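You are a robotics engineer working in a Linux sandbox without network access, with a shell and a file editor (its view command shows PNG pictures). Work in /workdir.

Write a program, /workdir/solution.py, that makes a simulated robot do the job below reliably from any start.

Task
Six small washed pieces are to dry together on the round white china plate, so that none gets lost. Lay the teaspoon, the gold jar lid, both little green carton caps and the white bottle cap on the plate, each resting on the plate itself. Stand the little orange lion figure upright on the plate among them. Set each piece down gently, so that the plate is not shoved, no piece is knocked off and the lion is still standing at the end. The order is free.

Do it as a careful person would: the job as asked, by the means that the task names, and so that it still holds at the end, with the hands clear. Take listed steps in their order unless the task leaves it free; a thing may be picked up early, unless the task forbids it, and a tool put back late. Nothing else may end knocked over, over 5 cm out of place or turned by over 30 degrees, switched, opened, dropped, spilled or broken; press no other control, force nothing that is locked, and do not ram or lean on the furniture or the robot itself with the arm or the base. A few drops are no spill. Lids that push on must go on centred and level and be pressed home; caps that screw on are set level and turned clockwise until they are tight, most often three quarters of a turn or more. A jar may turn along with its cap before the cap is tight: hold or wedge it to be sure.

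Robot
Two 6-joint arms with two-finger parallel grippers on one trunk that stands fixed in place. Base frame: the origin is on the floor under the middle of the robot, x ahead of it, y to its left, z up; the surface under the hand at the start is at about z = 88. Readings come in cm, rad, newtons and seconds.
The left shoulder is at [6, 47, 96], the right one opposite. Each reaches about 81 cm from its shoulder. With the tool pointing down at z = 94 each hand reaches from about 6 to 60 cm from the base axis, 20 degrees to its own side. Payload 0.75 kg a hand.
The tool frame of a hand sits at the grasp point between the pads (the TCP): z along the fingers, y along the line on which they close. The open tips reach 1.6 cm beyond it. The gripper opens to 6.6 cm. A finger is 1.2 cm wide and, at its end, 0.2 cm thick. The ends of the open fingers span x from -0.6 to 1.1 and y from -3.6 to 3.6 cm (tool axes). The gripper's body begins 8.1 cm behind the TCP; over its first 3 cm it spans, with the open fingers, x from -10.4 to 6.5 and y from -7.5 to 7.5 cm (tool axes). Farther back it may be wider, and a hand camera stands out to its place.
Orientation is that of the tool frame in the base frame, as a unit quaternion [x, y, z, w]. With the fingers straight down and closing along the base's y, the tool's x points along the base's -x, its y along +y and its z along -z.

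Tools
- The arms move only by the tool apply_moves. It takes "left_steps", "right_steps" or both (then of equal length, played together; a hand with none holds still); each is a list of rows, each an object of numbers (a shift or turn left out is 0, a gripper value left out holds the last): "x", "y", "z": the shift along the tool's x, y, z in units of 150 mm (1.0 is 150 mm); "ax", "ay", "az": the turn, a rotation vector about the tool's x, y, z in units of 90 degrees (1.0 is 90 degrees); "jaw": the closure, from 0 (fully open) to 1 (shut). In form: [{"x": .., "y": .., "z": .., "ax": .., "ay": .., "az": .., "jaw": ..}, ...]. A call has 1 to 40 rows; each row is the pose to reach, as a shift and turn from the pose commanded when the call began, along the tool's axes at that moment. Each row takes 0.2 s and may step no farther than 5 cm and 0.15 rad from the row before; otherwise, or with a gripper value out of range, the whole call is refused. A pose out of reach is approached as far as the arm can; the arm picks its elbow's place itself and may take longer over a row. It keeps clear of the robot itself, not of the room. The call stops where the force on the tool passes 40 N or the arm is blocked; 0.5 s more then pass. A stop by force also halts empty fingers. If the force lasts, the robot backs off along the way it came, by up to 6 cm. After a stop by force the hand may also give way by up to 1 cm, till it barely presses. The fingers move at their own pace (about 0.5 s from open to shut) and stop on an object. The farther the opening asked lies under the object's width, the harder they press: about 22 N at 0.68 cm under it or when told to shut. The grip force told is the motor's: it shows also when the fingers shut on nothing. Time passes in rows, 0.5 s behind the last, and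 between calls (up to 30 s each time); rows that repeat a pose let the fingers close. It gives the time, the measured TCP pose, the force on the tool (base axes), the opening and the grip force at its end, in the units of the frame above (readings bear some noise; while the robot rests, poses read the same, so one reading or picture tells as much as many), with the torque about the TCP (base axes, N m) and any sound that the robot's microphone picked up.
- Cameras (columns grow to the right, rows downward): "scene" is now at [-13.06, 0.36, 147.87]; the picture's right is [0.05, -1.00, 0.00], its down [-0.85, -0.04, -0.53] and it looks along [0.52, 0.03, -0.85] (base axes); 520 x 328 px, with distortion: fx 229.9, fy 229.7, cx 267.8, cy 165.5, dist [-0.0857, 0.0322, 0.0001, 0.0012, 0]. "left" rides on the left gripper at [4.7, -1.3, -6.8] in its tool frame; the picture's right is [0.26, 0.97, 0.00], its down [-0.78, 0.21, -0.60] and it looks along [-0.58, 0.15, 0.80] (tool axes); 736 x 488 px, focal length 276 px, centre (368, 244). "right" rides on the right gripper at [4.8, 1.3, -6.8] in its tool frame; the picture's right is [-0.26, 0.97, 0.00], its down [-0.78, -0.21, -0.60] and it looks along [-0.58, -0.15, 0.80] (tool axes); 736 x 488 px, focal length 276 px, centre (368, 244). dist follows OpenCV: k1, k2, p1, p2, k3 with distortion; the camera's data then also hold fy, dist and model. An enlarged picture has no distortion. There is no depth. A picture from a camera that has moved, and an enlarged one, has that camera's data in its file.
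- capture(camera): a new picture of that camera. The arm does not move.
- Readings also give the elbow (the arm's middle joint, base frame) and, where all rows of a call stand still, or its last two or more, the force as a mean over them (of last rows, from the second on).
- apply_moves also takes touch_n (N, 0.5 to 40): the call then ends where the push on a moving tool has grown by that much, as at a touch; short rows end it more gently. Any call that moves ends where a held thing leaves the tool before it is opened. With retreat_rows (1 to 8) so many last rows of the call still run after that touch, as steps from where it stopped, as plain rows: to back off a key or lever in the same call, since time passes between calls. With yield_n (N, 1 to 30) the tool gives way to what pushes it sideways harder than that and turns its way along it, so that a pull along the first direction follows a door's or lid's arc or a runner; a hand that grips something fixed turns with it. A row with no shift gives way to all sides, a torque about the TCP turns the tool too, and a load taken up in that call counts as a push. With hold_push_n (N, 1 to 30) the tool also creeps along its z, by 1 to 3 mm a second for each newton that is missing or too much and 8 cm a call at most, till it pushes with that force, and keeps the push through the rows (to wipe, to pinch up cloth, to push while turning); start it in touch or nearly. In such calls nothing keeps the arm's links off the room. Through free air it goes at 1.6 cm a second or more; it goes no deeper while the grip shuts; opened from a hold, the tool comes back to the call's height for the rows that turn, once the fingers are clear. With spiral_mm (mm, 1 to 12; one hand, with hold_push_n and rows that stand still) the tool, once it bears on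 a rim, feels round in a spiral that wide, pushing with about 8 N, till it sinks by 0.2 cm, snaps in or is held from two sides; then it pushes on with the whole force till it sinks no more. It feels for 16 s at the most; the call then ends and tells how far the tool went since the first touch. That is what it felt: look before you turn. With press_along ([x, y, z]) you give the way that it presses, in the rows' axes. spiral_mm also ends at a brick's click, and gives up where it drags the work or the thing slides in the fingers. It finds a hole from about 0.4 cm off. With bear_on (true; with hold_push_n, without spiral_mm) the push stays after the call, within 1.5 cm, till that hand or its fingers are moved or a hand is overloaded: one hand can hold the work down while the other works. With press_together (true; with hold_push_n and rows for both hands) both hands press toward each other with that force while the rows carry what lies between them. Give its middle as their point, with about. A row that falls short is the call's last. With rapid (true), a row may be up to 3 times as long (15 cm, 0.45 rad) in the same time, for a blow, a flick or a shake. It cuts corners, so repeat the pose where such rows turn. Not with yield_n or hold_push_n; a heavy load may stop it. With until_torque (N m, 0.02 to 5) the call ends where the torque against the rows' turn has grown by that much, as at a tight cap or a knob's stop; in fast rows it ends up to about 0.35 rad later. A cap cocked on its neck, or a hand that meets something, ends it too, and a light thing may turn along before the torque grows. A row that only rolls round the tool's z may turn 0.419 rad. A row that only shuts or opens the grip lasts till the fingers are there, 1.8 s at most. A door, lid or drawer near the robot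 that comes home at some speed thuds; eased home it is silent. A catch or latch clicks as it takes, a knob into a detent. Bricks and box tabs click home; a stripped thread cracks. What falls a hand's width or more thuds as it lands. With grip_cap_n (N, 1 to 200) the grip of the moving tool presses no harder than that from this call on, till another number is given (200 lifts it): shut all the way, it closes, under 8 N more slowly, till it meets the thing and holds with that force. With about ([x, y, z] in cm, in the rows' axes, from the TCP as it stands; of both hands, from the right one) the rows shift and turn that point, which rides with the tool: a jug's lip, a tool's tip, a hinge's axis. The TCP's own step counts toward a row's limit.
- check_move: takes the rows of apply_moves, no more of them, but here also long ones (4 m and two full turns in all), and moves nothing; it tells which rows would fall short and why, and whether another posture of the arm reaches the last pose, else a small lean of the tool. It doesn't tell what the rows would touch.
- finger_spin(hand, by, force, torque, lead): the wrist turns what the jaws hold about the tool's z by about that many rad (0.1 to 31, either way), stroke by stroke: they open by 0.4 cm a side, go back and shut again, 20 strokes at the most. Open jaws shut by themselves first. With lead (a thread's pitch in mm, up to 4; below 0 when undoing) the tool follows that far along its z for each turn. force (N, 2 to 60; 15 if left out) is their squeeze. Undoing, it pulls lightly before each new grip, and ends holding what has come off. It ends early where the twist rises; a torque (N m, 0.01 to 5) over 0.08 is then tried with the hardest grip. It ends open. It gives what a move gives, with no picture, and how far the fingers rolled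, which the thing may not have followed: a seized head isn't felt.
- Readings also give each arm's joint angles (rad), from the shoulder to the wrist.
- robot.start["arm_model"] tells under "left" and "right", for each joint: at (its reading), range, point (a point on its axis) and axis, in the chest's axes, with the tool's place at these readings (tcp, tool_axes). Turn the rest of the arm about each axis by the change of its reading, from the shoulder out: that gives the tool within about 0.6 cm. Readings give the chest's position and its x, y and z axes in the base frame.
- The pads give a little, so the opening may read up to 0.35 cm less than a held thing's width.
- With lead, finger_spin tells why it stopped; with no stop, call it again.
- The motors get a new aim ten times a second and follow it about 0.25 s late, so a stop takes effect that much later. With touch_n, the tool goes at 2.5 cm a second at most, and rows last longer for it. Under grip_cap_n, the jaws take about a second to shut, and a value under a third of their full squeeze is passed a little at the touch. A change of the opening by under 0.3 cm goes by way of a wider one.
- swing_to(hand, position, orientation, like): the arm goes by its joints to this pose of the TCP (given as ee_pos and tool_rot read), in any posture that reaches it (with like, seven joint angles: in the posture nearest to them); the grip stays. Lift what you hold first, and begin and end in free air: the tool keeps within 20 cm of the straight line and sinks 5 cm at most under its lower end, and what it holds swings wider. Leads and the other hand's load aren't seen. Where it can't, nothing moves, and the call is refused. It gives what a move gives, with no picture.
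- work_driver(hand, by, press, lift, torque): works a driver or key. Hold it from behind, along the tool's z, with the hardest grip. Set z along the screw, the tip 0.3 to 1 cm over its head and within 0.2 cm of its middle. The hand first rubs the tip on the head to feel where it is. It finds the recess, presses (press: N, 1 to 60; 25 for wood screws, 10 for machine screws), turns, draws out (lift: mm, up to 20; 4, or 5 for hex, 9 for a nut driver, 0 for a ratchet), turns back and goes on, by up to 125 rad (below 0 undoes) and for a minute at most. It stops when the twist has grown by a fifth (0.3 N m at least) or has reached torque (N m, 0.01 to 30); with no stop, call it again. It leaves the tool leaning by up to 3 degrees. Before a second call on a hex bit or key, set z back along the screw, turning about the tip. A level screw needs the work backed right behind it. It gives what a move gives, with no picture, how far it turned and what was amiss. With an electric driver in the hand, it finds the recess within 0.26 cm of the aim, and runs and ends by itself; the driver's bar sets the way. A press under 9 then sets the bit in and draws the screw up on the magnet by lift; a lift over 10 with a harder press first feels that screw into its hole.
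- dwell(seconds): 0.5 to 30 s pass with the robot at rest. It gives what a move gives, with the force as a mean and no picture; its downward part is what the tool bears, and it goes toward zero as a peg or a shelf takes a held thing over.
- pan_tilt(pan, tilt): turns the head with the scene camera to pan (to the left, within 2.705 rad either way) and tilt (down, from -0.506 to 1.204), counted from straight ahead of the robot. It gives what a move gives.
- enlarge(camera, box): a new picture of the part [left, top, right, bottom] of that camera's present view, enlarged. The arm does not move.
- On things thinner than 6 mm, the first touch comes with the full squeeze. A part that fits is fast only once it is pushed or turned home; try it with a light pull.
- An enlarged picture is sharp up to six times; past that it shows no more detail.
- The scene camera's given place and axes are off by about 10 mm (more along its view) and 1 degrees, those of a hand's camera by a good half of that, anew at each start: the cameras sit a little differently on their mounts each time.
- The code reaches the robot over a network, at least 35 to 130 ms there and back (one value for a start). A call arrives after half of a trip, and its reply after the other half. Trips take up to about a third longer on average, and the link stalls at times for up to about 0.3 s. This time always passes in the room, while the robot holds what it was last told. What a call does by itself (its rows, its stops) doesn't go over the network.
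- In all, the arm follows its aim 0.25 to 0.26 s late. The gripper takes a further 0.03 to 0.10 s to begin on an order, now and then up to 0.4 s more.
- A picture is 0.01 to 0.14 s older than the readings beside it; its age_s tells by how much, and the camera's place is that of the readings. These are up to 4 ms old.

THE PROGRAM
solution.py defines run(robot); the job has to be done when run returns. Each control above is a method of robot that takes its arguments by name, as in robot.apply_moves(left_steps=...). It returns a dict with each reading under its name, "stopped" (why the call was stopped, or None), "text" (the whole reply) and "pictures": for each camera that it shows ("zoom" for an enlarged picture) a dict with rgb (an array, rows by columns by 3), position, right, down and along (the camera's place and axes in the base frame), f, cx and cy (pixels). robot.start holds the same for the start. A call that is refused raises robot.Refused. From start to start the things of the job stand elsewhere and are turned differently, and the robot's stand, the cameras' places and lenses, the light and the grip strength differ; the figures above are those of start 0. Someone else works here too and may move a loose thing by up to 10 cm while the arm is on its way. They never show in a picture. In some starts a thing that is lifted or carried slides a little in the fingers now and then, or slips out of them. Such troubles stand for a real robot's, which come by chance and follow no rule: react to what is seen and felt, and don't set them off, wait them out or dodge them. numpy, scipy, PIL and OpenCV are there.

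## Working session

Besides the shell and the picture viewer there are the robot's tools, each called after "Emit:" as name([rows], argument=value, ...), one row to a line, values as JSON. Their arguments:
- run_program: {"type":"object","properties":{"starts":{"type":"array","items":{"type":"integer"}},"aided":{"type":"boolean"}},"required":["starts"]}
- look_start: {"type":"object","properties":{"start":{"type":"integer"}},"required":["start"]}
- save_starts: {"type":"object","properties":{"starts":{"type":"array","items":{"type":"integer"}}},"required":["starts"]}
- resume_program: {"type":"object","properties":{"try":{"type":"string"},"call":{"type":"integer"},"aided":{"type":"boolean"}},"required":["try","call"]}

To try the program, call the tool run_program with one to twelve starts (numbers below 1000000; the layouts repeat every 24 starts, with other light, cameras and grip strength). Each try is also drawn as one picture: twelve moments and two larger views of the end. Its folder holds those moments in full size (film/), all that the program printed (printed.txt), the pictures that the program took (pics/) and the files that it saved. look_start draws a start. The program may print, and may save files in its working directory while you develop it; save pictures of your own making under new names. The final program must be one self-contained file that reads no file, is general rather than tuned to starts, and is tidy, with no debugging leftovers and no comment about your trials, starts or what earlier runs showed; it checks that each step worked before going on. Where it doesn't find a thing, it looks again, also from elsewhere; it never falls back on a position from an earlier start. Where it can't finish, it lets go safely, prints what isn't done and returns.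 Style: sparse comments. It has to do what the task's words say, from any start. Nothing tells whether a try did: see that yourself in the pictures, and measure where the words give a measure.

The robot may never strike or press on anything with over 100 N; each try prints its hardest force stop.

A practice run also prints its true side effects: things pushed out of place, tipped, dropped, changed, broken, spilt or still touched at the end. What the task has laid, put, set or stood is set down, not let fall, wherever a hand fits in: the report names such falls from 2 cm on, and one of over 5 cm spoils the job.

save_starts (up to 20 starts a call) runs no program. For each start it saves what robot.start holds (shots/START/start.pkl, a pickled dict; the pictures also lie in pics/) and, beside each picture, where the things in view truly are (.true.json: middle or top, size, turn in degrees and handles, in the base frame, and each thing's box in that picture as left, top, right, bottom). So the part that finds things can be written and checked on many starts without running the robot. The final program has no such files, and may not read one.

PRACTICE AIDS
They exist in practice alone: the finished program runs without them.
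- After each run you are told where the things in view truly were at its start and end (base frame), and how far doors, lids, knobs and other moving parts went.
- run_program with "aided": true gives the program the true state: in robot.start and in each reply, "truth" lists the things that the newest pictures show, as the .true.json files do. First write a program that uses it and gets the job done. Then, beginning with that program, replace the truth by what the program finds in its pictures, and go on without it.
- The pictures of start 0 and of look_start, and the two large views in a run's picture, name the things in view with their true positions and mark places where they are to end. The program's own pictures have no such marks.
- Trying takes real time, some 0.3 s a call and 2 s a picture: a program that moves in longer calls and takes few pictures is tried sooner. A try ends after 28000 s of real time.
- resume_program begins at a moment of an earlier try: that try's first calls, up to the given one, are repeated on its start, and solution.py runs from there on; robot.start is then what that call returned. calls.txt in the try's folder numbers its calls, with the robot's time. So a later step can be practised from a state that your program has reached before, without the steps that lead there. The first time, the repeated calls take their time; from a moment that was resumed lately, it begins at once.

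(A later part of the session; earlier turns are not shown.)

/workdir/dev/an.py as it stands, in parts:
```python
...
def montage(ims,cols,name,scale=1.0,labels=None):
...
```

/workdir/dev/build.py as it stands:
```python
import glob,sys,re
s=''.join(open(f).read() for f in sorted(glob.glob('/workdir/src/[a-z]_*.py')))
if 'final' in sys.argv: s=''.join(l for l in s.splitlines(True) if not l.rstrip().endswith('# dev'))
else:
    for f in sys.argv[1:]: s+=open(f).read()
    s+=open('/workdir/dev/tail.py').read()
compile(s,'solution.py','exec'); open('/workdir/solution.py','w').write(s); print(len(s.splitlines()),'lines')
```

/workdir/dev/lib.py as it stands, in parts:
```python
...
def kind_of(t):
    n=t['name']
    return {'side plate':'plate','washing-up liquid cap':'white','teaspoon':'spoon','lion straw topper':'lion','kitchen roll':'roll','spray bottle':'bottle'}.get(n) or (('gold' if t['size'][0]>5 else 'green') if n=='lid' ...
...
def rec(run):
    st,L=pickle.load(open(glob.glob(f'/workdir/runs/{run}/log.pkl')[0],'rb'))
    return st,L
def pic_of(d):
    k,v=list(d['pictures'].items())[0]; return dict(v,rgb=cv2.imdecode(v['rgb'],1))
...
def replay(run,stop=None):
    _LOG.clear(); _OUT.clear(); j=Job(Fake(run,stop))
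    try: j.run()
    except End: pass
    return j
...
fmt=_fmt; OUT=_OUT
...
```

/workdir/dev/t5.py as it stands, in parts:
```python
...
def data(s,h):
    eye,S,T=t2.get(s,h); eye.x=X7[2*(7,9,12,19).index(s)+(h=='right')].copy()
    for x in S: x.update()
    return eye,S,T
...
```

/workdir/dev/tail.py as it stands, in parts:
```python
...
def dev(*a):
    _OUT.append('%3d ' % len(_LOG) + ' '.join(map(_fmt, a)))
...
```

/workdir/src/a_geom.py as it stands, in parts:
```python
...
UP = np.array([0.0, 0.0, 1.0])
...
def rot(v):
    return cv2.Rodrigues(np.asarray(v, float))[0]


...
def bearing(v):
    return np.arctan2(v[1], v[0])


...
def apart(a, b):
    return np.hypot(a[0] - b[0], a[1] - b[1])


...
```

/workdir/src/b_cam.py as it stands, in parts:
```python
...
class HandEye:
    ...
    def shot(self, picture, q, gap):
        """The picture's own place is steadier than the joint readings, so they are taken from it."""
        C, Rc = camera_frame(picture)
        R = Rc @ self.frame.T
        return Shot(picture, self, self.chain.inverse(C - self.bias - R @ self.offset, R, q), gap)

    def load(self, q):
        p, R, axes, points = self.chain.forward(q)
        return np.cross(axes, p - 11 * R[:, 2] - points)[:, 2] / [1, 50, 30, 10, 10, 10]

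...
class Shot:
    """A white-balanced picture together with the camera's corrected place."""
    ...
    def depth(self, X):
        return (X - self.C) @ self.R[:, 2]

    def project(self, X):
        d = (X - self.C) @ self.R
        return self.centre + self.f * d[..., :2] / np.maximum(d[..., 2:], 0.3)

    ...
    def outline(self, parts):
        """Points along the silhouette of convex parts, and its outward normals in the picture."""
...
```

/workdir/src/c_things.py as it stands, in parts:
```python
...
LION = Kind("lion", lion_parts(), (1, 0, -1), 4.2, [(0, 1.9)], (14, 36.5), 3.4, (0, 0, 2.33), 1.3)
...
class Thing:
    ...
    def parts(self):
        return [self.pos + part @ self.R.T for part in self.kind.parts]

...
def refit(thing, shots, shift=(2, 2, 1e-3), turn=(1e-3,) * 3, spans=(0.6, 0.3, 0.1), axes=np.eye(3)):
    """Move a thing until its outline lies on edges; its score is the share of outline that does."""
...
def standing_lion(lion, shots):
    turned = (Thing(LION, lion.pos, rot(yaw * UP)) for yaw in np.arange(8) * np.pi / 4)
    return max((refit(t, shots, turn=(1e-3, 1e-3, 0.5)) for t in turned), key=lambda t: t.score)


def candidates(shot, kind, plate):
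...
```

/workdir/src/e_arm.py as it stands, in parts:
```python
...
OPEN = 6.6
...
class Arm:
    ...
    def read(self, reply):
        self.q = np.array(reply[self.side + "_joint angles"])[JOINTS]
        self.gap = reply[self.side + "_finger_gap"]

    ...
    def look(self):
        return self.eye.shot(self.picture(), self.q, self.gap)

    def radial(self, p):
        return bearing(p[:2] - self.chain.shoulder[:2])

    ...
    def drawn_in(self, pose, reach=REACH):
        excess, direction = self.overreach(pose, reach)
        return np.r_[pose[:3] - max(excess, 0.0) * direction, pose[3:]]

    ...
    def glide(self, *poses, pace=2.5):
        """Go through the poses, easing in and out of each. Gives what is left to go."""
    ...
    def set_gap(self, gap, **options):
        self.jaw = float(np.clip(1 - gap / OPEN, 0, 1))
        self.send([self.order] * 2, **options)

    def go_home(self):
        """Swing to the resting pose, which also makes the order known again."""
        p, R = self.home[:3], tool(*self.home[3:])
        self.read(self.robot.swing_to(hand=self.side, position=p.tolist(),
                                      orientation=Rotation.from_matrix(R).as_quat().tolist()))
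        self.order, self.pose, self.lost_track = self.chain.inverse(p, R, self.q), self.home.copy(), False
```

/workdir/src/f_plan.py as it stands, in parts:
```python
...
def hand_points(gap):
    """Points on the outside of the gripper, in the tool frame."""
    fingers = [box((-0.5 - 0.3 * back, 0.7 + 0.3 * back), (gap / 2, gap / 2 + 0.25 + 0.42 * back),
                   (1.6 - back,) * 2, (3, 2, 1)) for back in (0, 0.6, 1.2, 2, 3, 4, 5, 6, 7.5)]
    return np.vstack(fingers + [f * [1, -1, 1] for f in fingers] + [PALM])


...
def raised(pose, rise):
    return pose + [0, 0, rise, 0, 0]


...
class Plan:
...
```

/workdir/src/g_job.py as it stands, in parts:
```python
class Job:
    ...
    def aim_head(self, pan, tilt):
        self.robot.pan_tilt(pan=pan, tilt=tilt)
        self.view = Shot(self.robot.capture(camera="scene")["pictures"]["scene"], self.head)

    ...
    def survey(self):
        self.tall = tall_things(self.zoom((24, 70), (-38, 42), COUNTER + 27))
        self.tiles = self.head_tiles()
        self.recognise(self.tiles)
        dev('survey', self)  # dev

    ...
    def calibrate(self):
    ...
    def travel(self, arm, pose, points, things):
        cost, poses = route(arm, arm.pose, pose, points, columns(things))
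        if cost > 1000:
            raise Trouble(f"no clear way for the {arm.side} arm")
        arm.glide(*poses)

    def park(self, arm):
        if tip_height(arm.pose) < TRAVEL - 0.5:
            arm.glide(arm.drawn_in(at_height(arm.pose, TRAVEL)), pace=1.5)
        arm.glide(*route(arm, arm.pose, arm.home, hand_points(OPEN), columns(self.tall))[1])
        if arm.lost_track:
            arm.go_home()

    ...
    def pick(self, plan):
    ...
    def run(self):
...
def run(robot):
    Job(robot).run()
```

```bash
cd /workdir/dev; cat > moves.py <<'E'
from lib import *
# print every change of the true place of the plate (or of a named kind)
def moves(run,kinds=('plate',),tol=0.05):
    st,L=rec(run); last={}
    for i,(n,kw,d) in enumerate(L):
        for t in d.get('truth') or []:
            k=kind_of(t)
            if k in kinds:
                v=np.r_[t['centre'],t['yaw']/10,t.get('tilt',0)/10]
                if k not in last or np.abs(v-last[k]).max()>tol: print(run,i+1,n,k,t['centre'],t['yaw'],t.get('tilt'))
                last[k]=v
if __name__=='__main__':
    for r in sys.argv[2:]: moves(r,sys.argv[1].split(','))
E
python moves.py plate 009_start7 009_start16; grep -e sink -e put ../runs/009_start7/dev.txt | sed -n 12,30p | cut -c1-120; grep -e plan -e put ../runs/009_start16/dev.txt | cut -c1-170; python - <<'E'
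from lib import *
st,L=rec('009_start7'); print([ (n,bool(d.get('truth'))) for n,k,d in L[100:112]]); print([t for t in L[-2][2]['truth'] if kind_of(t) in('lion','spoon','plate')])
E
```

```text
009_start7 1 swing_to plate [49.9, 0.7, 89.0] 14.0 0
009_start7 61 apply_moves plate [49.9, 0.6, 89.0] 15.0 0
009_start7 110 apply_moves plate [49.8, 0.7, 89.0] 14.0 0
009_start7 111 apply_moves plate [49.8, 0.7, 89.0] 13.0 0
009_start7 112 apply_moves plate [50.0, 1.0, 89.0] 11.0 0
009_start7 133 apply_moves plate [49.9, 1.0, 89.0] 11.0 0
009_start7 138 apply_moves plate [49.9, 0.9, 89.0] 11.0 0
009_start7 164 apply_moves plate [49.9, 1.2, 89.0] 10.0 0
009_start7 187 apply_moves plate [49.9, 1.1, 89.0] 10.0 0
009_start16 1 swing_to plate [35.6, 3.1, 89.0] -176.0 0
009_start16 59 apply_moves plate [35.6, 3.1, 89.1] -176.0 1
009_start16 60 apply_moves plate [35.6, 3.1, 89.1] -176.0 2
009_start16 61 apply_moves plate [35.6, 3.1, 89.0] -176.0 0
009_start16 111 apply_moves plate [35.6, 3.1, 89.0] -177.0 0
009_start16 113 apply_moves plate [35.9, 3.0, 89.0] -177.0 0
009_start16 134 apply_moves plate [35.8, 3.0, 89.0] -177.0 0
009_start16 135 apply_moves plate [35.7, 2.9, 89.0] -179.0 0
009_start16 136 apply_moves plate [35.6, 2.9, 89.0] 180.0 0
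009_start16 137 apply_moves plate [35.6, 2.9, 89.1] 179.0 1
009_start16 138 apply_moves plate [35.6, 2.9, 89.0] 179.0 0
009_start16 159 apply_moves plate [35.6, 2.9, 89.1] 178.0 1
009_start16 160 apply_moves plate [35.6, 3.0, 89.3] 178.0 3
009_start16 162 apply_moves plate [35.8, 3.2, 89.1] 176.0 1
009_start16 163 apply_moves plate [35.8, 3.2, 89.0] 176.0 0
 85 sink right 1.00 90.54 -0.13
 85 put False [-0.08  0.11  0.62] <teasp 49.93,0.27,88.37 yaw41 tilt0 s0.00> <plate 50.25,0.86,88.00 yaw0 tilt0 s1.00>
 99 sink left 0.32 90.03 0.03
107 sink left 0.20 91.21 -0.13
108 sink left 0.40 91.18 0.04
109 sink left 0.60 91.20 0.25
110 sink left 0.80 91.21 0.46
110 put False [-0.04  0.17  0.07] <green 53.43,7.38,89.43 yaw20 tilt1 s0.00> <plate 50.25,0.86,88.00 yaw0 tilt0 s1.00>
124 sink right 0.31 90.04 0.05
132 sink right 0.20 90.79 -0.11
133 sink right 0.40 90.38 -0.32
134 sink right 0.60 90.38 -0.12
135 sink right 0.80 90.27 -0.03
136 sink right 1.00 90.23 0.13
136 put False [ 0.1  -0.12  0.33] <green 48.15,-4.26,88.65 yaw24 tilt0 s0.00> <plate 50.31,1.25,88.00 yaw-0 tilt0 s1.00>
150 sink left 0.40 89.94 -0.05
158 sink left 0.20 91.21 -0.14
159 sink left 0.40 91.07 -0.08
160 sink left 0.60 90.98 0.03
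 42 plan right <gold 50.28,-17.50,88.00 yaw0 tilt0 s0.96> -> <gold 34.98,-2.24,89.26 yaw-113 tilt0 s0.00> twist 0.00 lean 0.00 gap 6.6 cost 0.00
 60 put False [-0.19  0.02  0.21] <gold 35.18,-2.25,89.03 yaw24 tilt1 s0.00> <plate 36.08,2.73,88.00 yaw-0 tilt0 s1.00>
 68 plan right <teasp 27.20,-27.40,88.00 yaw-95 tilt0 s1.00> -> <teasp 35.18,2.81,88.61 yaw-179 tilt0 s0.00> twist 0.74 lean 0.30 gap 2.6 cost 2.23
 85 put False [-0.04 -0.09  0.13] <teasp 35.23,2.90,88.48 yaw-179 tilt0 s0.00> <plate 36.09,2.73,88.00 yaw-0 tilt0 s1.00>
 93 plan left <green 39.72,20.66,88.00 yaw0 tilt0 s1.00> -> <green 41.02,-0.41,88.93 yaw-42 tilt0 s0.00> twist 0.00 lean 0.40 gap 4.6 cost 1.92
111 put False [-0.11 -0.04  0.36] <green 41.14,-0.38,88.57 yaw-67 tilt0 s0.00> <plate 36.09,2.73,88.00 yaw-0 tilt0 s1.00>
119 plan right <green 40.30,-15.43,88.00 yaw0 tilt0 s1.00> -> <green 31.56,7.02,89.17 yaw-26 tilt0 s0.00> twist 0.00 lean 0.30 gap 4.6 cost 0.61
136 put True [-0.14 -0.2  -0.19] <green 31.71,7.24,89.37 yaw22 tilt1 s0.00> <plate 36.36,2.62,88.00 yaw0 tilt0 s1.00>
144 plan left <white 30.65,16.68,88.00 yaw0 tilt0 s1.00> -> <white 41.60,5.95,89.32 yaw25 tilt0 s0.00> twist 0.00 lean 0.00 gap 5.4 cost 0.11
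160 put False [-0.03 -0.03  0.3 ] <white 41.62,5.99,89.02 yaw-32 tilt0 s0.00> <plate 36.08,2.49,88.00 yaw-0 tilt0 s1.00>
168 plan left <lion 59.76,10.85,88.00 yaw-17 tilt0 s0.96> -> <lion 36.89,6.78,88.62 yaw10 tilt0 s0.00> twist 0.00 lean 0.50 gap 5.4 cost 1.39
186 put False [0.07 0.04 0.14] <lion 36.83,6.72,88.50 yaw-38 tilt1 s0.00> <plate 36.27,2.81,88.00 yaw-0 tilt0 s1.00>
[('apply_moves', True), ('apply_moves', True), ('capture', True), ('enlarge', True), ('apply_moves', True), ('apply_moves', True), ('apply_moves', True), ('apply_moves', True), ('apply_moves', True), ('apply_moves', True), ('apply_moves', True), ('apply_moves', True)]
[{'name': 'teaspoon', 'centre': [49.2, 0.2, 89.5], 'size': [14.0, 2.9, 1.4], 'yaw': 36.0, 'tilt': 18, 'foot_top_z': [88.1, 91.0], 'handles': [[47.6, -0.9, 89.6]]}, {'name': 'side plate', 'centre': [49.9, 1.1, 89.0], 'size': [20.0, 19.7, 2.0], 'yaw': 10.0, 'tilt': 0, 'foot_top_z': [88.0, 90.0]}, {'name': 'lion straw topper', 'centre': [46.5, 3.0, 90.6], 'size': [3.4, 3.3, 4.0], 'yaw': -15.0, 'tilt': 0, 'foot_top_z': [88.6, 92.6]}]
```

```bash
cd /workdir/dev; cat > x_topple.py <<'E'


def _topple(self):
    for arm in self.arms:
        arm.go_home()
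    self.aim_head(0.0, 0.8)
    self.survey()
    self.calibrate()
    lion = [t for t in self.pieces if t.kind is LION][0]
    arm = self.arms[0]
    k = int(abs(lion.pos[0]) * 10) % 2
    heading = arm.radial(lion.pos)
    plan = Plan(0, arm, lion, lion, heading, 0.1 if k else 0.6, 5.4)
    self.pick(plan)
    arm.glide(raised(arm.pose, 1.5) + [0, 0, 0, 0, 0.6 if k else -0.6], pace=1.0)
    arm.set_gap(6.6); arm.held = None
    self.park(arm)
    self.survey()
    for tw in (0, 1.0):
        self.travel(arm, arm.drawn_in(np.r_[lion.pos[:2], 99, heading + tw, 0.3]), hand_points(OPEN), self.tall)
        arm.look()
    self.park(arm)
Job.run = _topple
E
python build.py x_topple.py
```

```text
1266 lines
```

Emit:
run_program(starts=[6,12,15,19], aided=true)

```text
start 6: the program ran to its end; ended at 146 s after 62 calls; force stops 0; side effects: straw topper tipped; picture: runs/010_start6/film.png
truly, at the start (base frame, cm): teaspoon middle [42.2, -31.8, 88.7], turned 93.0 degrees; side plate middle [50.6, -2.0, 89.0], turned -157.0 degrees; lid middle [50.0, -22.0, 88.7], turned -90.0 degrees; lid middle [39.0, 16.0, 88.5], turned -90.0 degrees; lid middle [40.0, -20.0, 88.5], turned -90.0 degrees; washing-up liquid cap middle [30.0, 12.0, 88.9], turned -90.0 degrees; lion straw topper middle [45.3, 21.4, 90.0], turned 156.0 degrees; top linen unit drawer middle [42.1, 4.1, 77.2], slid to 0.0 (shut 0.0, open 38.5); spray bottle trigger middle [65.0, -18.3, 110.5], turned to -0.0 degrees (shut 0.0, open 20.0); spray bottle middle [65.0, -22.0, 101.5], turned -90.0 degrees; kitchen roll middle [65.0, 26.0, 99.5], turned -90.0 degrees
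truly, at the end (base frame, cm): teaspoon middle [42.2, -31.8, 88.7], turned 93.0 degrees; side plate middle [50.6, -2.0, 89.0], turned -157.0 degrees; lid middle [50.0, -22.0, 88.7], turned -90.0 degrees; lid middle [39.0, 16.0, 88.5], turned -90.0 degrees; lid middle [40.0, -20.0, 88.5], turned -90.0 degrees; washing-up liquid cap middle [30.0, 12.0, 88.9], turned -90.0 degrees; lion straw topper middle [42.5, 20.4, 89.6], turned 32.0 degrees; kitchen roll middle [65.0, 26.0, 99.5], turned -90.0 degrees
truly, parts that move: top linen unit drawer slides from 0 (shut) to 385 (open) mm: 0 at the start, 0 to 0 on the way, 0 at the end; spray bottle trigger turns from 0 (shut) to 20 (open) degrees: -0 at the start, -0 to -0 on the way, -0 at the end; second linen unit drawer slides from 0 (shut) to 385 (open) mm: 0 at the start, 0 to 0 on the way, 0 at the end; pure water lever turns from 0 (shut) to 80 (open) degrees: 0 at the start, 0 to 0 on the way, 0 at the end
calls 62 cpu 28

start 12: the program ran to its end; ended at 145 s after 62 calls; force stops 0; side effects: straw topper tipped; picture: runs/010_start12/film.png
truly, at the start (base frame, cm): teaspoon middle [32.9, -24.9, 88.7], turned 53.0 degrees; side plate middle [46.9, 0.5, 89.0], turned -5.0 degrees; lid middle [50.0, -17.0, 88.7], turned -90.0 degrees; lid middle [39.0, 21.0, 88.5], turned -90.0 degrees; lid middle [40.0, -15.0, 88.5], turned -90.0 degrees; washing-up liquid cap middle [30.0, 17.0, 88.9], turned -90.0 degrees; lion straw topper middle [38.0, 27.0, 90.0], turned -85.0 degrees; top linen unit drawer middle [42.1, 9.1, 77.2], slid to 0.0 (shut 0.0, open 38.5); spray bottle trigger middle [65.0, -13.3, 110.5], turned to -0.0 degrees (shut 0.0, open 20.0); spray bottle middle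 [65.0, -17.0, 101.5], turned -90.0 degrees; kitchen roll middle [65.0, 31.0, 99.5], turned -90.0 degrees
truly, at the end (base frame, cm): teaspoon middle [32.9, -24.9, 88.7], turned 53.0 degrees; side plate middle [46.9, 0.5, 89.0], turned -5.0 degrees; lid middle [50.0, -17.0, 88.7], turned -90.0 degrees; lid middle [39.0, 21.0, 88.5], turned -90.0 degrees; lid middle [40.0, -15.0, 88.5], turned -90.0 degrees; washing-up liquid cap middle [30.0, 17.0, 88.9], turned -90.0 degrees; lion straw topper middle [46.6, 25.8, 89.6], turned -83.0 degrees; kitchen roll middle [65.0, 31.0, 99.5], turned -90.0 degrees; pure water lever middle [64.0, -47.8, 93.0], turned to 0.0 degrees (shut 0.0, open 80.0)
truly, parts that move: top linen unit drawer slides from 0 (shut) to 385 (open) mm: 0 at the start, 0 to 0 on the way, 0 at the end; spray bottle trigger turns from 0 (shut) to 20 (open) degrees: -0 at the start, -0 to -0 on the way, -0 at the end; pure water lever turns from 0 (shut) to 80 (open) degrees: 0 at the start, 0 to 0 on the way, 0 at the end; second linen unit drawer slides from 0 (shut) to 385 (open) mm: 0 at the start, 0 to 0 on the way, 0 at the end; filtered water lever turns from 0 (shut) to 80 (open) degrees: 0 at the start, 0 to 0 on the way, 0 at the end
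calls 62 cpu 28

start 15: the program ran to its end; ended at 147 s after 62 calls; force stops 0; side effects: straw topper tipped; picture: runs/010_start15/film.png
truly, at the start (base frame, cm): teaspoon middle [27.7, -28.7, 88.7], turned 97.0 degrees; side plate middle [37.7, 1.4, 89.0], turned -162.0 degrees; lid middle [50.0, -17.0, 88.7], turned -90.0 degrees; lid middle [39.0, 21.0, 88.5], turned -90.0 degrees; lid middle [40.0, -15.0, 88.5], turned -90.0 degrees; washing-up liquid cap middle [30.0, 17.0, 88.9], turned -90.0 degrees; lion straw topper middle [47.0, 25.3, 90.0], turned -53.0 degrees; top linen unit drawer middle [42.1, 9.1, 77.2], slid to 0.0 (shut 0.0, open 38.5); spray bottle trigger middle [65.0, -13.3, 110.5], turned to -0.0 degrees (shut 0.0, open 20.0); spray bottle middle [65.0, -17.0, 101.5], turned -90.0 degrees; kitchen roll middle [65.0, 31.0, 99.5], turned -90.0 degrees
truly, at the end (base frame, cm): teaspoon middle [27.7, -28.7, 88.7], turned 97.0 degrees; side plate middle [37.7, 1.4, 89.0], turned -162.0 degrees; lid middle [50.0, -17.0, 88.7], turned -90.0 degrees; lid middle [39.0, 21.0, 88.5], turned -90.0 degrees; lid middle [40.0, -15.0, 88.5], turned -90.0 degrees; washing-up liquid cap middle [30.0, 17.0, 88.9], turned -90.0 degrees; lion straw topper middle [49.6, 16.2, 89.6], turned -95.0 degrees; kitchen roll middle [65.0, 31.0, 99.5], turned -90.0 degrees; pure water lever middle [64.0, -47.7, 93.0], turned to 0.0 degrees (shut 0.0, open 80.0)
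truly, parts that move: top linen unit drawer slides from 0 (shut) to 385 (open) mm: 0 at the start, 0 to 0 on the way, 0 at the end; spray bottle trigger turns from 0 (shut) to 20 (open) degrees: -0 at the start, -0 to -0 on the way, -0 at the end; pure water lever turns from 0 (shut) to 80 (open) degrees: 0 at the start, 0 to 0 on the way, 0 at the end; second linen unit drawer slides from 0 (shut) to 385 (open) mm: 0 at the start, 0 to 0 on the way, 0 at the end
calls 62 cpu 28

start 19: the program ran to its end; ended at 147 s after 62 calls; force stops 0; side effects: straw topper tipped; picture: runs/010_start19/film.png
truly, at the start (base frame, cm): teaspoon middle [31.4, -26.5, 88.7], turned 42.0 degrees; side plate middle [45.0, 3.9, 89.0], turned 1.0 degrees; lid middle [50.0, -17.0, 88.7], turned -90.0 degrees; lid middle [39.0, 21.0, 88.5], turned -90.0 degrees; lid middle [40.0, -15.0, 88.5], turned -90.0 degrees; washing-up liquid cap middle [30.0, 17.0, 88.9], turned -90.0 degrees; lion straw topper middle [36.1, 26.1, 90.0], turned -108.0 degrees; spray bottle trigger middle [65.0, -13.3, 110.5], turned to -0.0 degrees (shut 0.0, open 20.0); spray bottle middle [65.0, -17.0, 101.5], turned -90.0 degrees; top linen unit drawer middle [42.1, 9.1, 77.2], slid to 0.0 (shut 0.0, open 38.5); kitchen roll middle [65.0, 31.0, 99.5], turned -90.0 degrees; heater plug middle [73.8, -22.7, 94.2], turned -90.0 degrees
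truly, at the end (base frame, cm): teaspoon middle [31.4, -26.5, 88.7], turned 42.0 degrees; side plate middle [45.0, 3.9, 89.0], turned 1.0 degrees; lid middle [50.0, -17.0, 88.7], turned -90.0 degrees; lid middle [39.0, 21.0, 88.5], turned -90.0 degrees; lid middle [40.0, -15.0, 88.5], turned -90.0 degrees; washing-up liquid cap middle [30.0, 17.0, 88.9], turned -90.0 degrees; lion straw topper middle [35.8, 25.0, 89.5], turned -33.0 degrees; kitchen roll middle [65.0, 31.0, 99.5], turned -90.0 degrees; pure water lever middle [64.0, -47.7, 93.0], turned to 0.0 degrees (shut 0.0, open 80.0)
truly, parts that move: spray bottle trigger turns from 0 (shut) to 20 (open) degrees: -0 at the start, -0 to -0 on the way, -0 at the end; top linen unit drawer slides from 0 (shut) to 385 (open) mm: 0 at the start, 0 to 0 on the way, 0 at the end; pure water lever turns from 0 (shut) to 80 (open) degrees: 0 at the start, 0 to 0 on the way, 0 at the end; second linen unit drawer slides from 0 (shut) to 385 (open) mm: 0 at the start, 0 to 0 on the way, 0 at the end
calls 62 cpu 29
```

```bash
cd /workdir/dev; cat > t19.py <<'E'
from lib import *
ims=[]
for s in (6,12,15,19):
    st,L=rec(f'010_start{s}'); prev=None
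    for i,(n,k,d) in enumerate(L[47:],48):
        t=[t for t in d.get('truth') or [] if kind_of(t)=='lion']
        if t and (t[0]['centre'],t[0]['tilt'])!=prev: print(s,i,n,{k:v for k,v in t[0].items() if k not in('name','box')}); prev=(t[0]['centre'],t[0]['tilt'])
    row=[]
    for n,k,d in L[53:]:
        t=[t for t in d.get('truth') or [] if kind_of(t)=='lion' and 'box' in t]
        if d['pictures'] and t:
            b=np.array(t[0]['box']); c=((b[:2]+b[2:])/2); im=pic_of(d)['rgb']; h=max(b[2:]-b[:2])*0.75
            row.append(cv2.resize(cv2.getRectSubPix(im,(int(2*h),int(2*h)),tuple(map(float,c))),(240,240),interpolation=cv2.INTER_CUBIC))
    ims+=row[-3:]
montage(ims,6,'m1.png')
E
python t19.py
```

```text
6 48 apply_moves {'centre': [45.3, 21.4, 90.0], 'size': [3.4, 3.3, 4.0], 'yaw': 156.0, 'tilt': 0, 'foot_top_z': [88.0, 92.0]}
6 49 apply_moves {'centre': [45.3, 21.4, 90.0], 'size': [3.4, 3.3, 4.0], 'yaw': 156.0, 'tilt': 2, 'foot_top_z': [88.0, 92.1]}
6 50 apply_moves {'centre': [45.6, 21.2, 91.3], 'size': [3.4, 3.3, 4.0], 'yaw': 158.0, 'tilt': 34, 'foot_top_z': [88.6, 94.1]}
6 51 apply_moves {'centre': [42.5, 20.6, 89.8], 'size': [3.4, 3.3, 4.0], 'yaw': 28.0, 'tilt': 110, 'foot_top_z': [86.9, 92.6]}
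6 52 apply_moves {'centre': [42.5, 20.4, 89.6], 'size': [3.4, 3.3, 4.0], 'yaw': 32.0, 'tilt': 104, 'foot_top_z': [86.8, 92.3]}
12 48 apply_moves {'centre': [38.0, 27.0, 90.0], 'size': [3.4, 3.3, 4.0], 'yaw': -85.0, 'tilt': 0, 'foot_top_z': [88.0, 92.0]}
12 49 apply_moves {'centre': [37.9, 27.0, 90.0], 'size': [3.4, 3.3, 4.0], 'yaw': -85.0, 'tilt': 1, 'foot_top_z': [88.0, 92.1]}
12 50 apply_moves {'centre': [37.8, 27.2, 91.7], 'size': [3.4, 3.3, 4.0], 'yaw': -89.0, 'tilt': 33, 'foot_top_z': [88.8, 94.7]}
12 51 apply_moves {'centre': [46.6, 25.7, 89.6], 'size': [3.4, 3.3, 4.0], 'yaw': -83.0, 'tilt': 74, 'foot_top_z': [86.8, 92.3]}
12 52 apply_moves {'centre': [46.6, 25.8, 89.6], 'size': [3.4, 3.3, 4.0], 'yaw': -83.0, 'tilt': 74, 'foot_top_z': [86.8, 92.3]}
15 48 apply_moves {'centre': [47.0, 25.3, 90.0], 'size': [3.4, 3.3, 4.0], 'yaw': -53.0, 'tilt': 0, 'foot_top_z': [88.0, 92.0]}
15 49 apply_moves {'centre': [46.9, 25.1, 90.0], 'size': [3.4, 3.3, 4.0], 'yaw': -53.0, 'tilt': 1, 'foot_top_z': [88.0, 92.0]}
15 50 apply_moves {'centre': [46.7, 25.4, 91.5], 'size': [3.4, 3.3, 4.0], 'yaw': -58.0, 'tilt': 34, 'foot_top_z': [88.6, 94.4]}
15 51 apply_moves {'centre': [49.6, 16.0, 89.6], 'size': [3.4, 3.3, 4.0], 'yaw': -94.0, 'tilt': 72, 'foot_top_z': [86.8, 92.3]}
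15 52 apply_moves {'centre': [49.6, 16.2, 89.6], 'size': [3.4, 3.3, 4.0], 'yaw': -95.0, 'tilt': 74, 'foot_top_z': [86.8, 92.3]}
19 48 apply_moves {'centre': [36.1, 26.1, 90.0], 'size': [3.4, 3.3, 4.0], 'yaw': -108.0, 'tilt': 0, 'foot_top_z': [88.0, 92.0]}
19 49 apply_moves {'centre': [36.0, 26.0, 90.1], 'size': [3.4, 3.3, 4.0], 'yaw': -108.0, 'tilt': 3, 'foot_top_z': [88.0, 92.3]}
19 50 apply_moves {'centre': [35.9, 26.3, 91.7], 'size': [3.4, 3.3, 4.0], 'yaw': -113.0, 'tilt': 34, 'foot_top_z': [88.9, 94.6]}
19 51 apply_moves {'centre': [35.8, 25.0, 89.5], 'size': [3.4, 3.3, 4.0], 'yaw': -33.0, 'tilt': 73, 'foot_top_z': [86.9, 92.1]}Traceback (most recent call last):
  File "/workdir/dev/t19.py", line 15, in <module>
    montage(ims,6,'m1.png')
    ~~~~~~~^^^^^^^^^^^^^^^^
  File "/workdir/dev/an.py", line 8, in montage
    h=max(i.shape[0] for i in ims); w=max(i.shape[1] for i in ims)
ValueError: max() iterable argument is empty
```

View /workdir/m1.png

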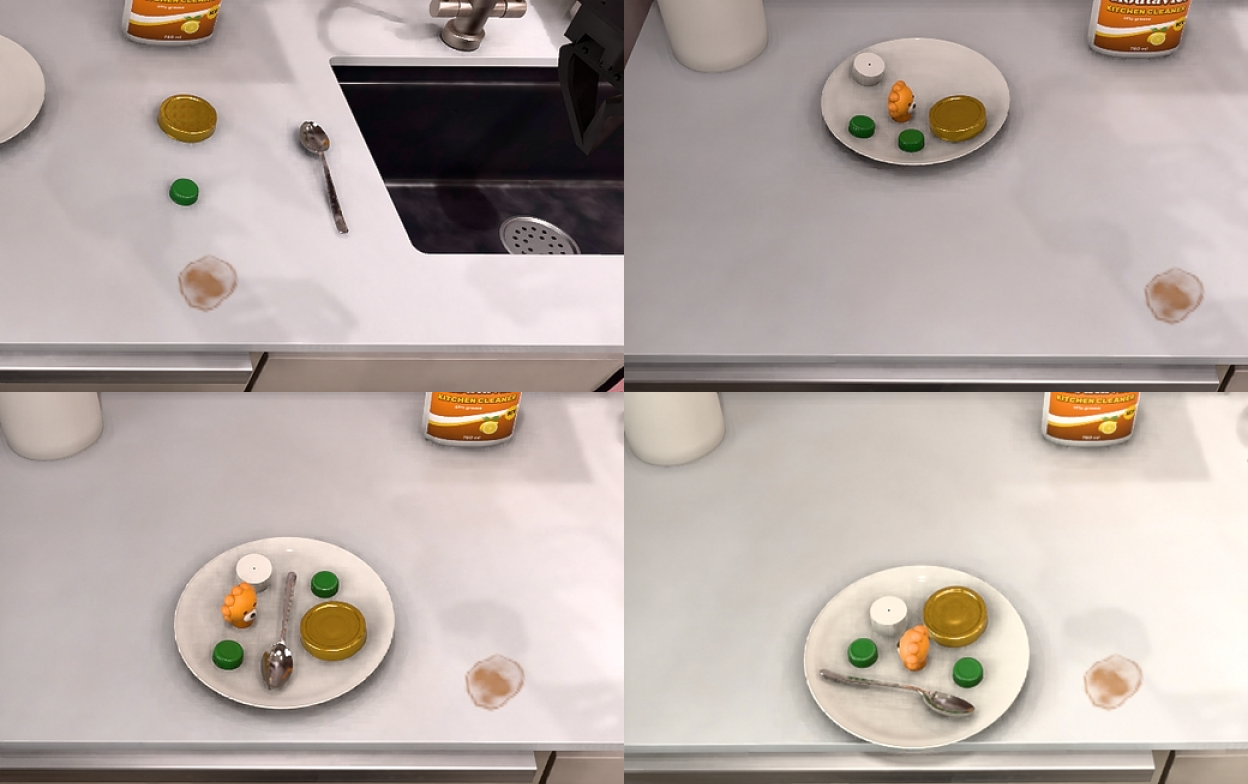

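```bash
cd /workdir/dev; cat >> lib.py <<'E'
def crop(shot,X,half=3.2,size=240,pts=None):
    c=shot.project(X); h=half*shot.f/shot.depth(X); k=size/(2*h)
    M=np.array([[k,0,size/2-k*c[0]],[0,k,size/2-k*c[1]]]); im=cv2.warpAffine(np.clip(shot.rgb*200,0,255).astype(np.uint8),M,(size,size),flags=cv2.INTER_CUBIC)
    if pts is not None and len(pts):
        for u in shot.project(pts)@M[:,:2].T+M[:,2]:
            if abs(u).max()<3000: cv2.circle(im,(int(u[0]),int(u[1])),1,(0,0,255),-1)
    return im
def shots_of(j,L,a,b=None):
    out=[]
    for i,(n,k,d) in list(enumerate(L))[:b]:
        if 'left_joint angles' in d:
            for arm in j.arms: arm.read(d)
        if i>=a and d['pictures']:
            if n=='enlarge': out.append((i+1,Shot(pic_of(d),j.head)))
            elif k['camera']!='scene':
                arm=j.arms[k['camera']=='right']; out.append((i+1,arm.eye.shot(pic_of(d),arm.q,arm.gap)))
    return out
def true(L,i,kind):
    for n,k,d in L[:i][::-1]:
        t=[t for t in d.get('truth') or [] if kind_of(t)==kind]
        if t: return t[0]
E
cat > t19.py <<'E'
from lib import *
ims=[]; data=[]
for s in (6,12,15,19):
    j=replay(f'010_start{s}',43); st,L=rec(f'010_start{s}'); t=true(L,60,'lion'); X=np.array(t['centre'])+(j.plate.pos-true(L,60,'plate')['centre'])*[1,1,0]
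    S=[sh for i,sh in shots_of(j,L,53)]; S=[S[1]]+S[-2:]; data.append((s,t,X,S,j.plate.pos))
    ims+=[crop(sh,X) for sh in S]
montage(ims,6,'m1.png'); pickle.dump(data,open('fallen.pkl','wb'))
E
python t19.py
```

```text
(no output)
```

View /workdir/m1.png

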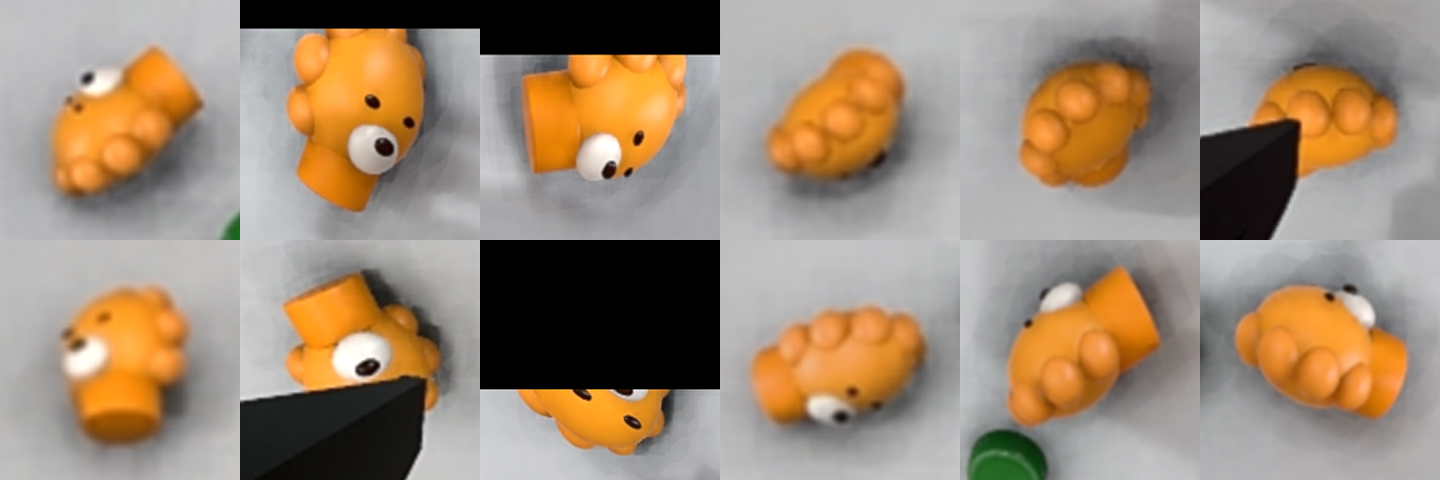

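```bash
cd /workdir/dev; cat > rel.py <<'E'
from lib import *
import re
def releases(run):
    st,L=rec(run)
    for line in open(f'/workdir/runs/{run}/dev.txt'):
        m=re.match(r'\s*(\d+) put (\w+) .*?<(\w+) ([\d.]+),([-\d.]+),([\d.]+)',line)
        if m:
            i=int(m[1]); k={'teasp':'spoon'}.get(m[3],m[3]); p=np.array([float(m[4]),float(m[5])]); o=[]
            for c in (i-1,i,i+2,i+3):
                T=[t for t in L[min(c,len(L))-1][2].get('truth') or [] if kind_of(t)==k]
                if T: t=min(T,key=lambda t:apart(t['centre'],p)); o.append('%s t%d'%(t['centre'],t['tilt']))
            print(run[4:],i,k,m[2],m[6],' '.join(o))
for r in sys.argv[1:]: releases(r)
E
python rel.py 009_start7 009_start4 009_start16
cat > t20.py <<'E'
from lib import *
def lion_pose(lion,shots):
    head=lion.pos+lion.R@LION.grip; head[2]-=0.5
    turns=[rot(a*UP)@rot([0,1.45,0])@rot(b*UP) for a in np.arange(10)*np.pi/5 for b in np.arange(6)*np.pi/3]
    T=[refit(Thing(LION,head-R@LION.grip,R),shots,(2,2,0.5),(0.6,)*3,(1.0,0.5,0.25)) for R in turns]
    T.sort(key=lambda t:-t.score)
    return sorted((refit(t,shots,(1,1,0.5),(0.4,)*3,(0.4,0.2,0.1,0.1)) for t in T[:8]),key=lambda t:-t.score)
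ims=[]
for s,t,X,S,pl in pickle.load(open('fallen.pkl','rb')):
    st=candidates(S[0],LION,None); st=min(st,key=lambda u:apart(u.pos,X)); print(s,t['tilt'],X,'standing',fmt(st))
    for shots in ([S[0]],S[:2],[S[0],S[2]]):
        t0=time.time(); r=lion_pose(st,shots); 
        print('   %.1fs'%(time.time()-t0),' | '.join('%s dir %.0f tilt %.0f s%.2f'%((u.pos+2*u.R[:,2]).round(1),np.degrees(bearing(u.R[:,2])),np.degrees(np.arccos(u.R[2,2])),u.score) for u in r[:3]),'stand %.2f'%standing_lion(st,shots).score)
        if len(shots)==2 and shots[1] is S[1]: ims+=[crop(sh,X,pts=sh.outline(r[0].parts())[0]) for sh in S]
montage(ims,6,'m1.png')
E
python t20.py
```

```text
start7 59 gold False 89.27 [53.1, -3.2, 90.0] t1 [53.2, -3.2, 90.0] t1 [53.2, -3.1, 89.6] t6 [53.2, -3.1, 89.6] t6
start7 85 spoon False 88.37 [49.0, -0.3, 89.6] t4 [49.0, -0.3, 89.6] t4 [49.1, -0.3, 89.5] t3 [49.1, -0.3, 89.5] t3
start7 110 green False 89.43 [53.1, 7.1, 90.0] t1 [53.1, 7.1, 90.0] t1 [53.2, 7.0, 89.5] t16 [53.2, 7.1, 89.5] t16
start7 136 green False 88.65 [47.8, -4.5, 89.2] t2 [47.8, -4.4, 89.2] t2 [47.8, -4.5, 89.2] t0 [47.8, -4.5, 89.2] t0
start7 162 white False 89.10 [49.0, 7.4, 90.2] t3 [49.0, 7.4, 90.1] t3 [49.1, 7.4, 89.8] t12 [49.1, 7.4, 89.8] t12
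start7 187 lion False 88.61 [46.4, 3.1, 90.6] t1 [46.4, 3.1, 90.6] t1 [46.5, 3.0, 90.6] t0 [46.5, 3.0, 90.6] t0
start4 58 gold False 89.25 [36.3, -1.7, 89.9] t1 [36.3, -1.6, 89.9] t1 [36.2, -1.5, 89.7] t7 [36.2, -1.5, 89.7] t7
start4 82 spoon False 89.43 [27.7, 3.7, 89.8] t3 [27.7, 3.7, 89.8] t3 [27.7, 3.7, 89.8] t3 [27.7, 3.7, 89.8] t3
start4 107 green True 88.63 [32.3, 6.8, 89.2] t0 [32.4, 6.8, 89.2] t0 [32.4, 6.8, 89.2] t0 [32.4, 6.8, 89.2] t0
start4 133 green True 88.79 [30.3, -2.6, 89.2] t1 [30.3, -2.6, 89.2] t1 [30.2, -2.6, 89.2] t0 [30.2, -2.6, 89.2] t0
start4 158 white True 89.03 [36.3, 4.7, 89.8] t11 [36.3, 4.7, 89.8] t9 [36.2, 4.6, 89.5] t0 [36.2, 4.6, 89.5] t0
start4 184 lion True 88.52 [31.7, 2.2, 90.6] t0 [31.7, 2.1, 90.6] t0 [31.7, 2.1, 90.6] t0 [31.7, 2.1, 90.6] t0
start16 60 gold False 89.03 [34.7, -1.9, 89.8] t3 [34.7, -1.9, 89.7] t4 [34.7, -1.8, 89.6] t6 [34.7, -1.8, 89.6] t6
start16 85 spoon False 88.48 [34.9, 3.3, 89.3] t3 [34.9, 3.3, 89.3] t3 [34.9, 3.3, 89.3] t0 [34.9, 3.3, 89.3] t0
start16 111 green False 88.57 [40.7, 0.1, 89.2] t1 [40.7, 0.1, 89.2] t1 [40.8, 0.0, 89.2] t0 [40.8, 0.0, 89.2] t0
start16 136 green True 89.37 [31.1, 7.5, 89.7] t0 [31.2, 7.6, 89.7] t0 [31.3, 7.6, 89.4] t12 [31.3, 7.6, 89.4] t12
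start16 160 white False 89.02 [41.0, 6.4, 90.1] t1 [41.0, 6.4, 90.0] t1 [41.0, 6.3, 89.8] t8 [41.0, 6.3, 89.8] t10
start16 186 lion False 88.50 [36.2, 7.2, 90.7] t2 [36.2, 7.2, 90.6] t2 [36.2, 7.2, 90.6] t0 [36.2, 7.2, 90.6] t0
6 104 [42.76 20.5  89.6 ] standing <lion 41.69,19.92,88.00 yaw-48 tilt0 s0.40>
   0.8s [42.5 20.5 89.8] dir 152 tilt 79 s0.93 | [42.5 20.5 89.8] dir 154 tilt 76 s0.93 | [42.5 20.5 89.8] dir 152 tilt 80 s0.90 stand 0.39
   1.7s [42.7 20.5 89.6] dir 132 tilt 104 s0.94 | [42.6 20.5 89.6] dir 135 tilt 107 s0.59 | [42.3 20.4 89.9] dir 145 tilt 88 s0.49 stand 0.21
   1.7s [42.6 20.5 89.7] dir 132 tilt 105 s0.89 | [42.6 20.5 89.7] dir 132 tilt 105 s0.88 | [42.6 20.5 89.7] dir 132 tilt 105 s0.86 stand 0.42
12 74 [46.96 25.34 89.6 ] standing <lion 46.16,24.93,88.00 yaw171 tilt0 s0.39>
   0.8s [46.9 25.2 89.8] dir 177 tilt 72 s1.00 | [46.9 25.2 89.8] dir 177 tilt 71 s1.00 | [46.9 25.2 89.8] dir 177 tilt 71 s1.00 stand 0.43
   1.5s [47.1 25.3 89.6] dir 176 tilt 73 s1.00 | [47.1 25.4 89.5] dir -160 tilt 57 s0.77 | [47.1 25.2 89.5] dir 146 tilt 78 s0.73 stand 0.36
   1.1s [47.1 25.3 89.6] dir 177 tilt 72 s1.00 | [46.9 25.4 89.5] dir -115 tilt 44 s0.90 | [46.9 25.2 89.8] dir 179 tilt 67 s0.88 stand 0.29
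15 74 [49.67 16.01 89.6 ] standing <lion 49.18,16.01,88.00 yaw154 tilt0 s0.76>
   0.6s [49.5 16.  89.8] dir 9 tilt 81 s1.00 | [49.5 16.  89.8] dir 9 tilt 81 s1.00 | [49.4 15.9 89.8] dir 4 tilt 91 s0.85 stand 0.76
   1.3s [49.8 16.  89.6] dir 7 tilt 73 s0.95 | [49.8 16.1 89.6] dir 7 tilt 73 s0.93 | [49.7 16.1 89.6] dir 9 tilt 71 s0.86 stand 0.52
   1.6s [49.7 16.  89.6] dir 6 tilt 73 s0.95 | [49.8 15.9 89.8] dir 38 tilt 97 s0.84 | [50.  15.8 89.8] dir 74 tilt 119 s0.82 stand 0.47
19 73 [35.87 25.31 89.5 ] standing <lion 34.74,24.81,88.00 yaw-60 tilt0 s0.41>
   0.6s [35.6 25.2 89.8] dir -47 tilt 110 s0.94 | [35.5 25.1 89.8] dir -46 tilt 111 s0.94 | [35.6 25.2 89.7] dir -83 tilt 72 s0.91 stand 0.39
   1.3s [35.7 25.2 89.6] dir -76 tilt 86 s0.85 | [35.7 25.2 89.6] dir -76 tilt 86 s0.85 | [35.7 25.2 89.6] dir -76 tilt 87 s0.84 stand 0.30
   1.4s [35.7 25.2 89.6] dir -81 tilt 74 s0.92 | [35.7 25.2 89.6] dir -81 tilt 73 s0.92 | [35.7 25.2 89.6] dir -81 tilt 73 s0.90 stand 0.26
```

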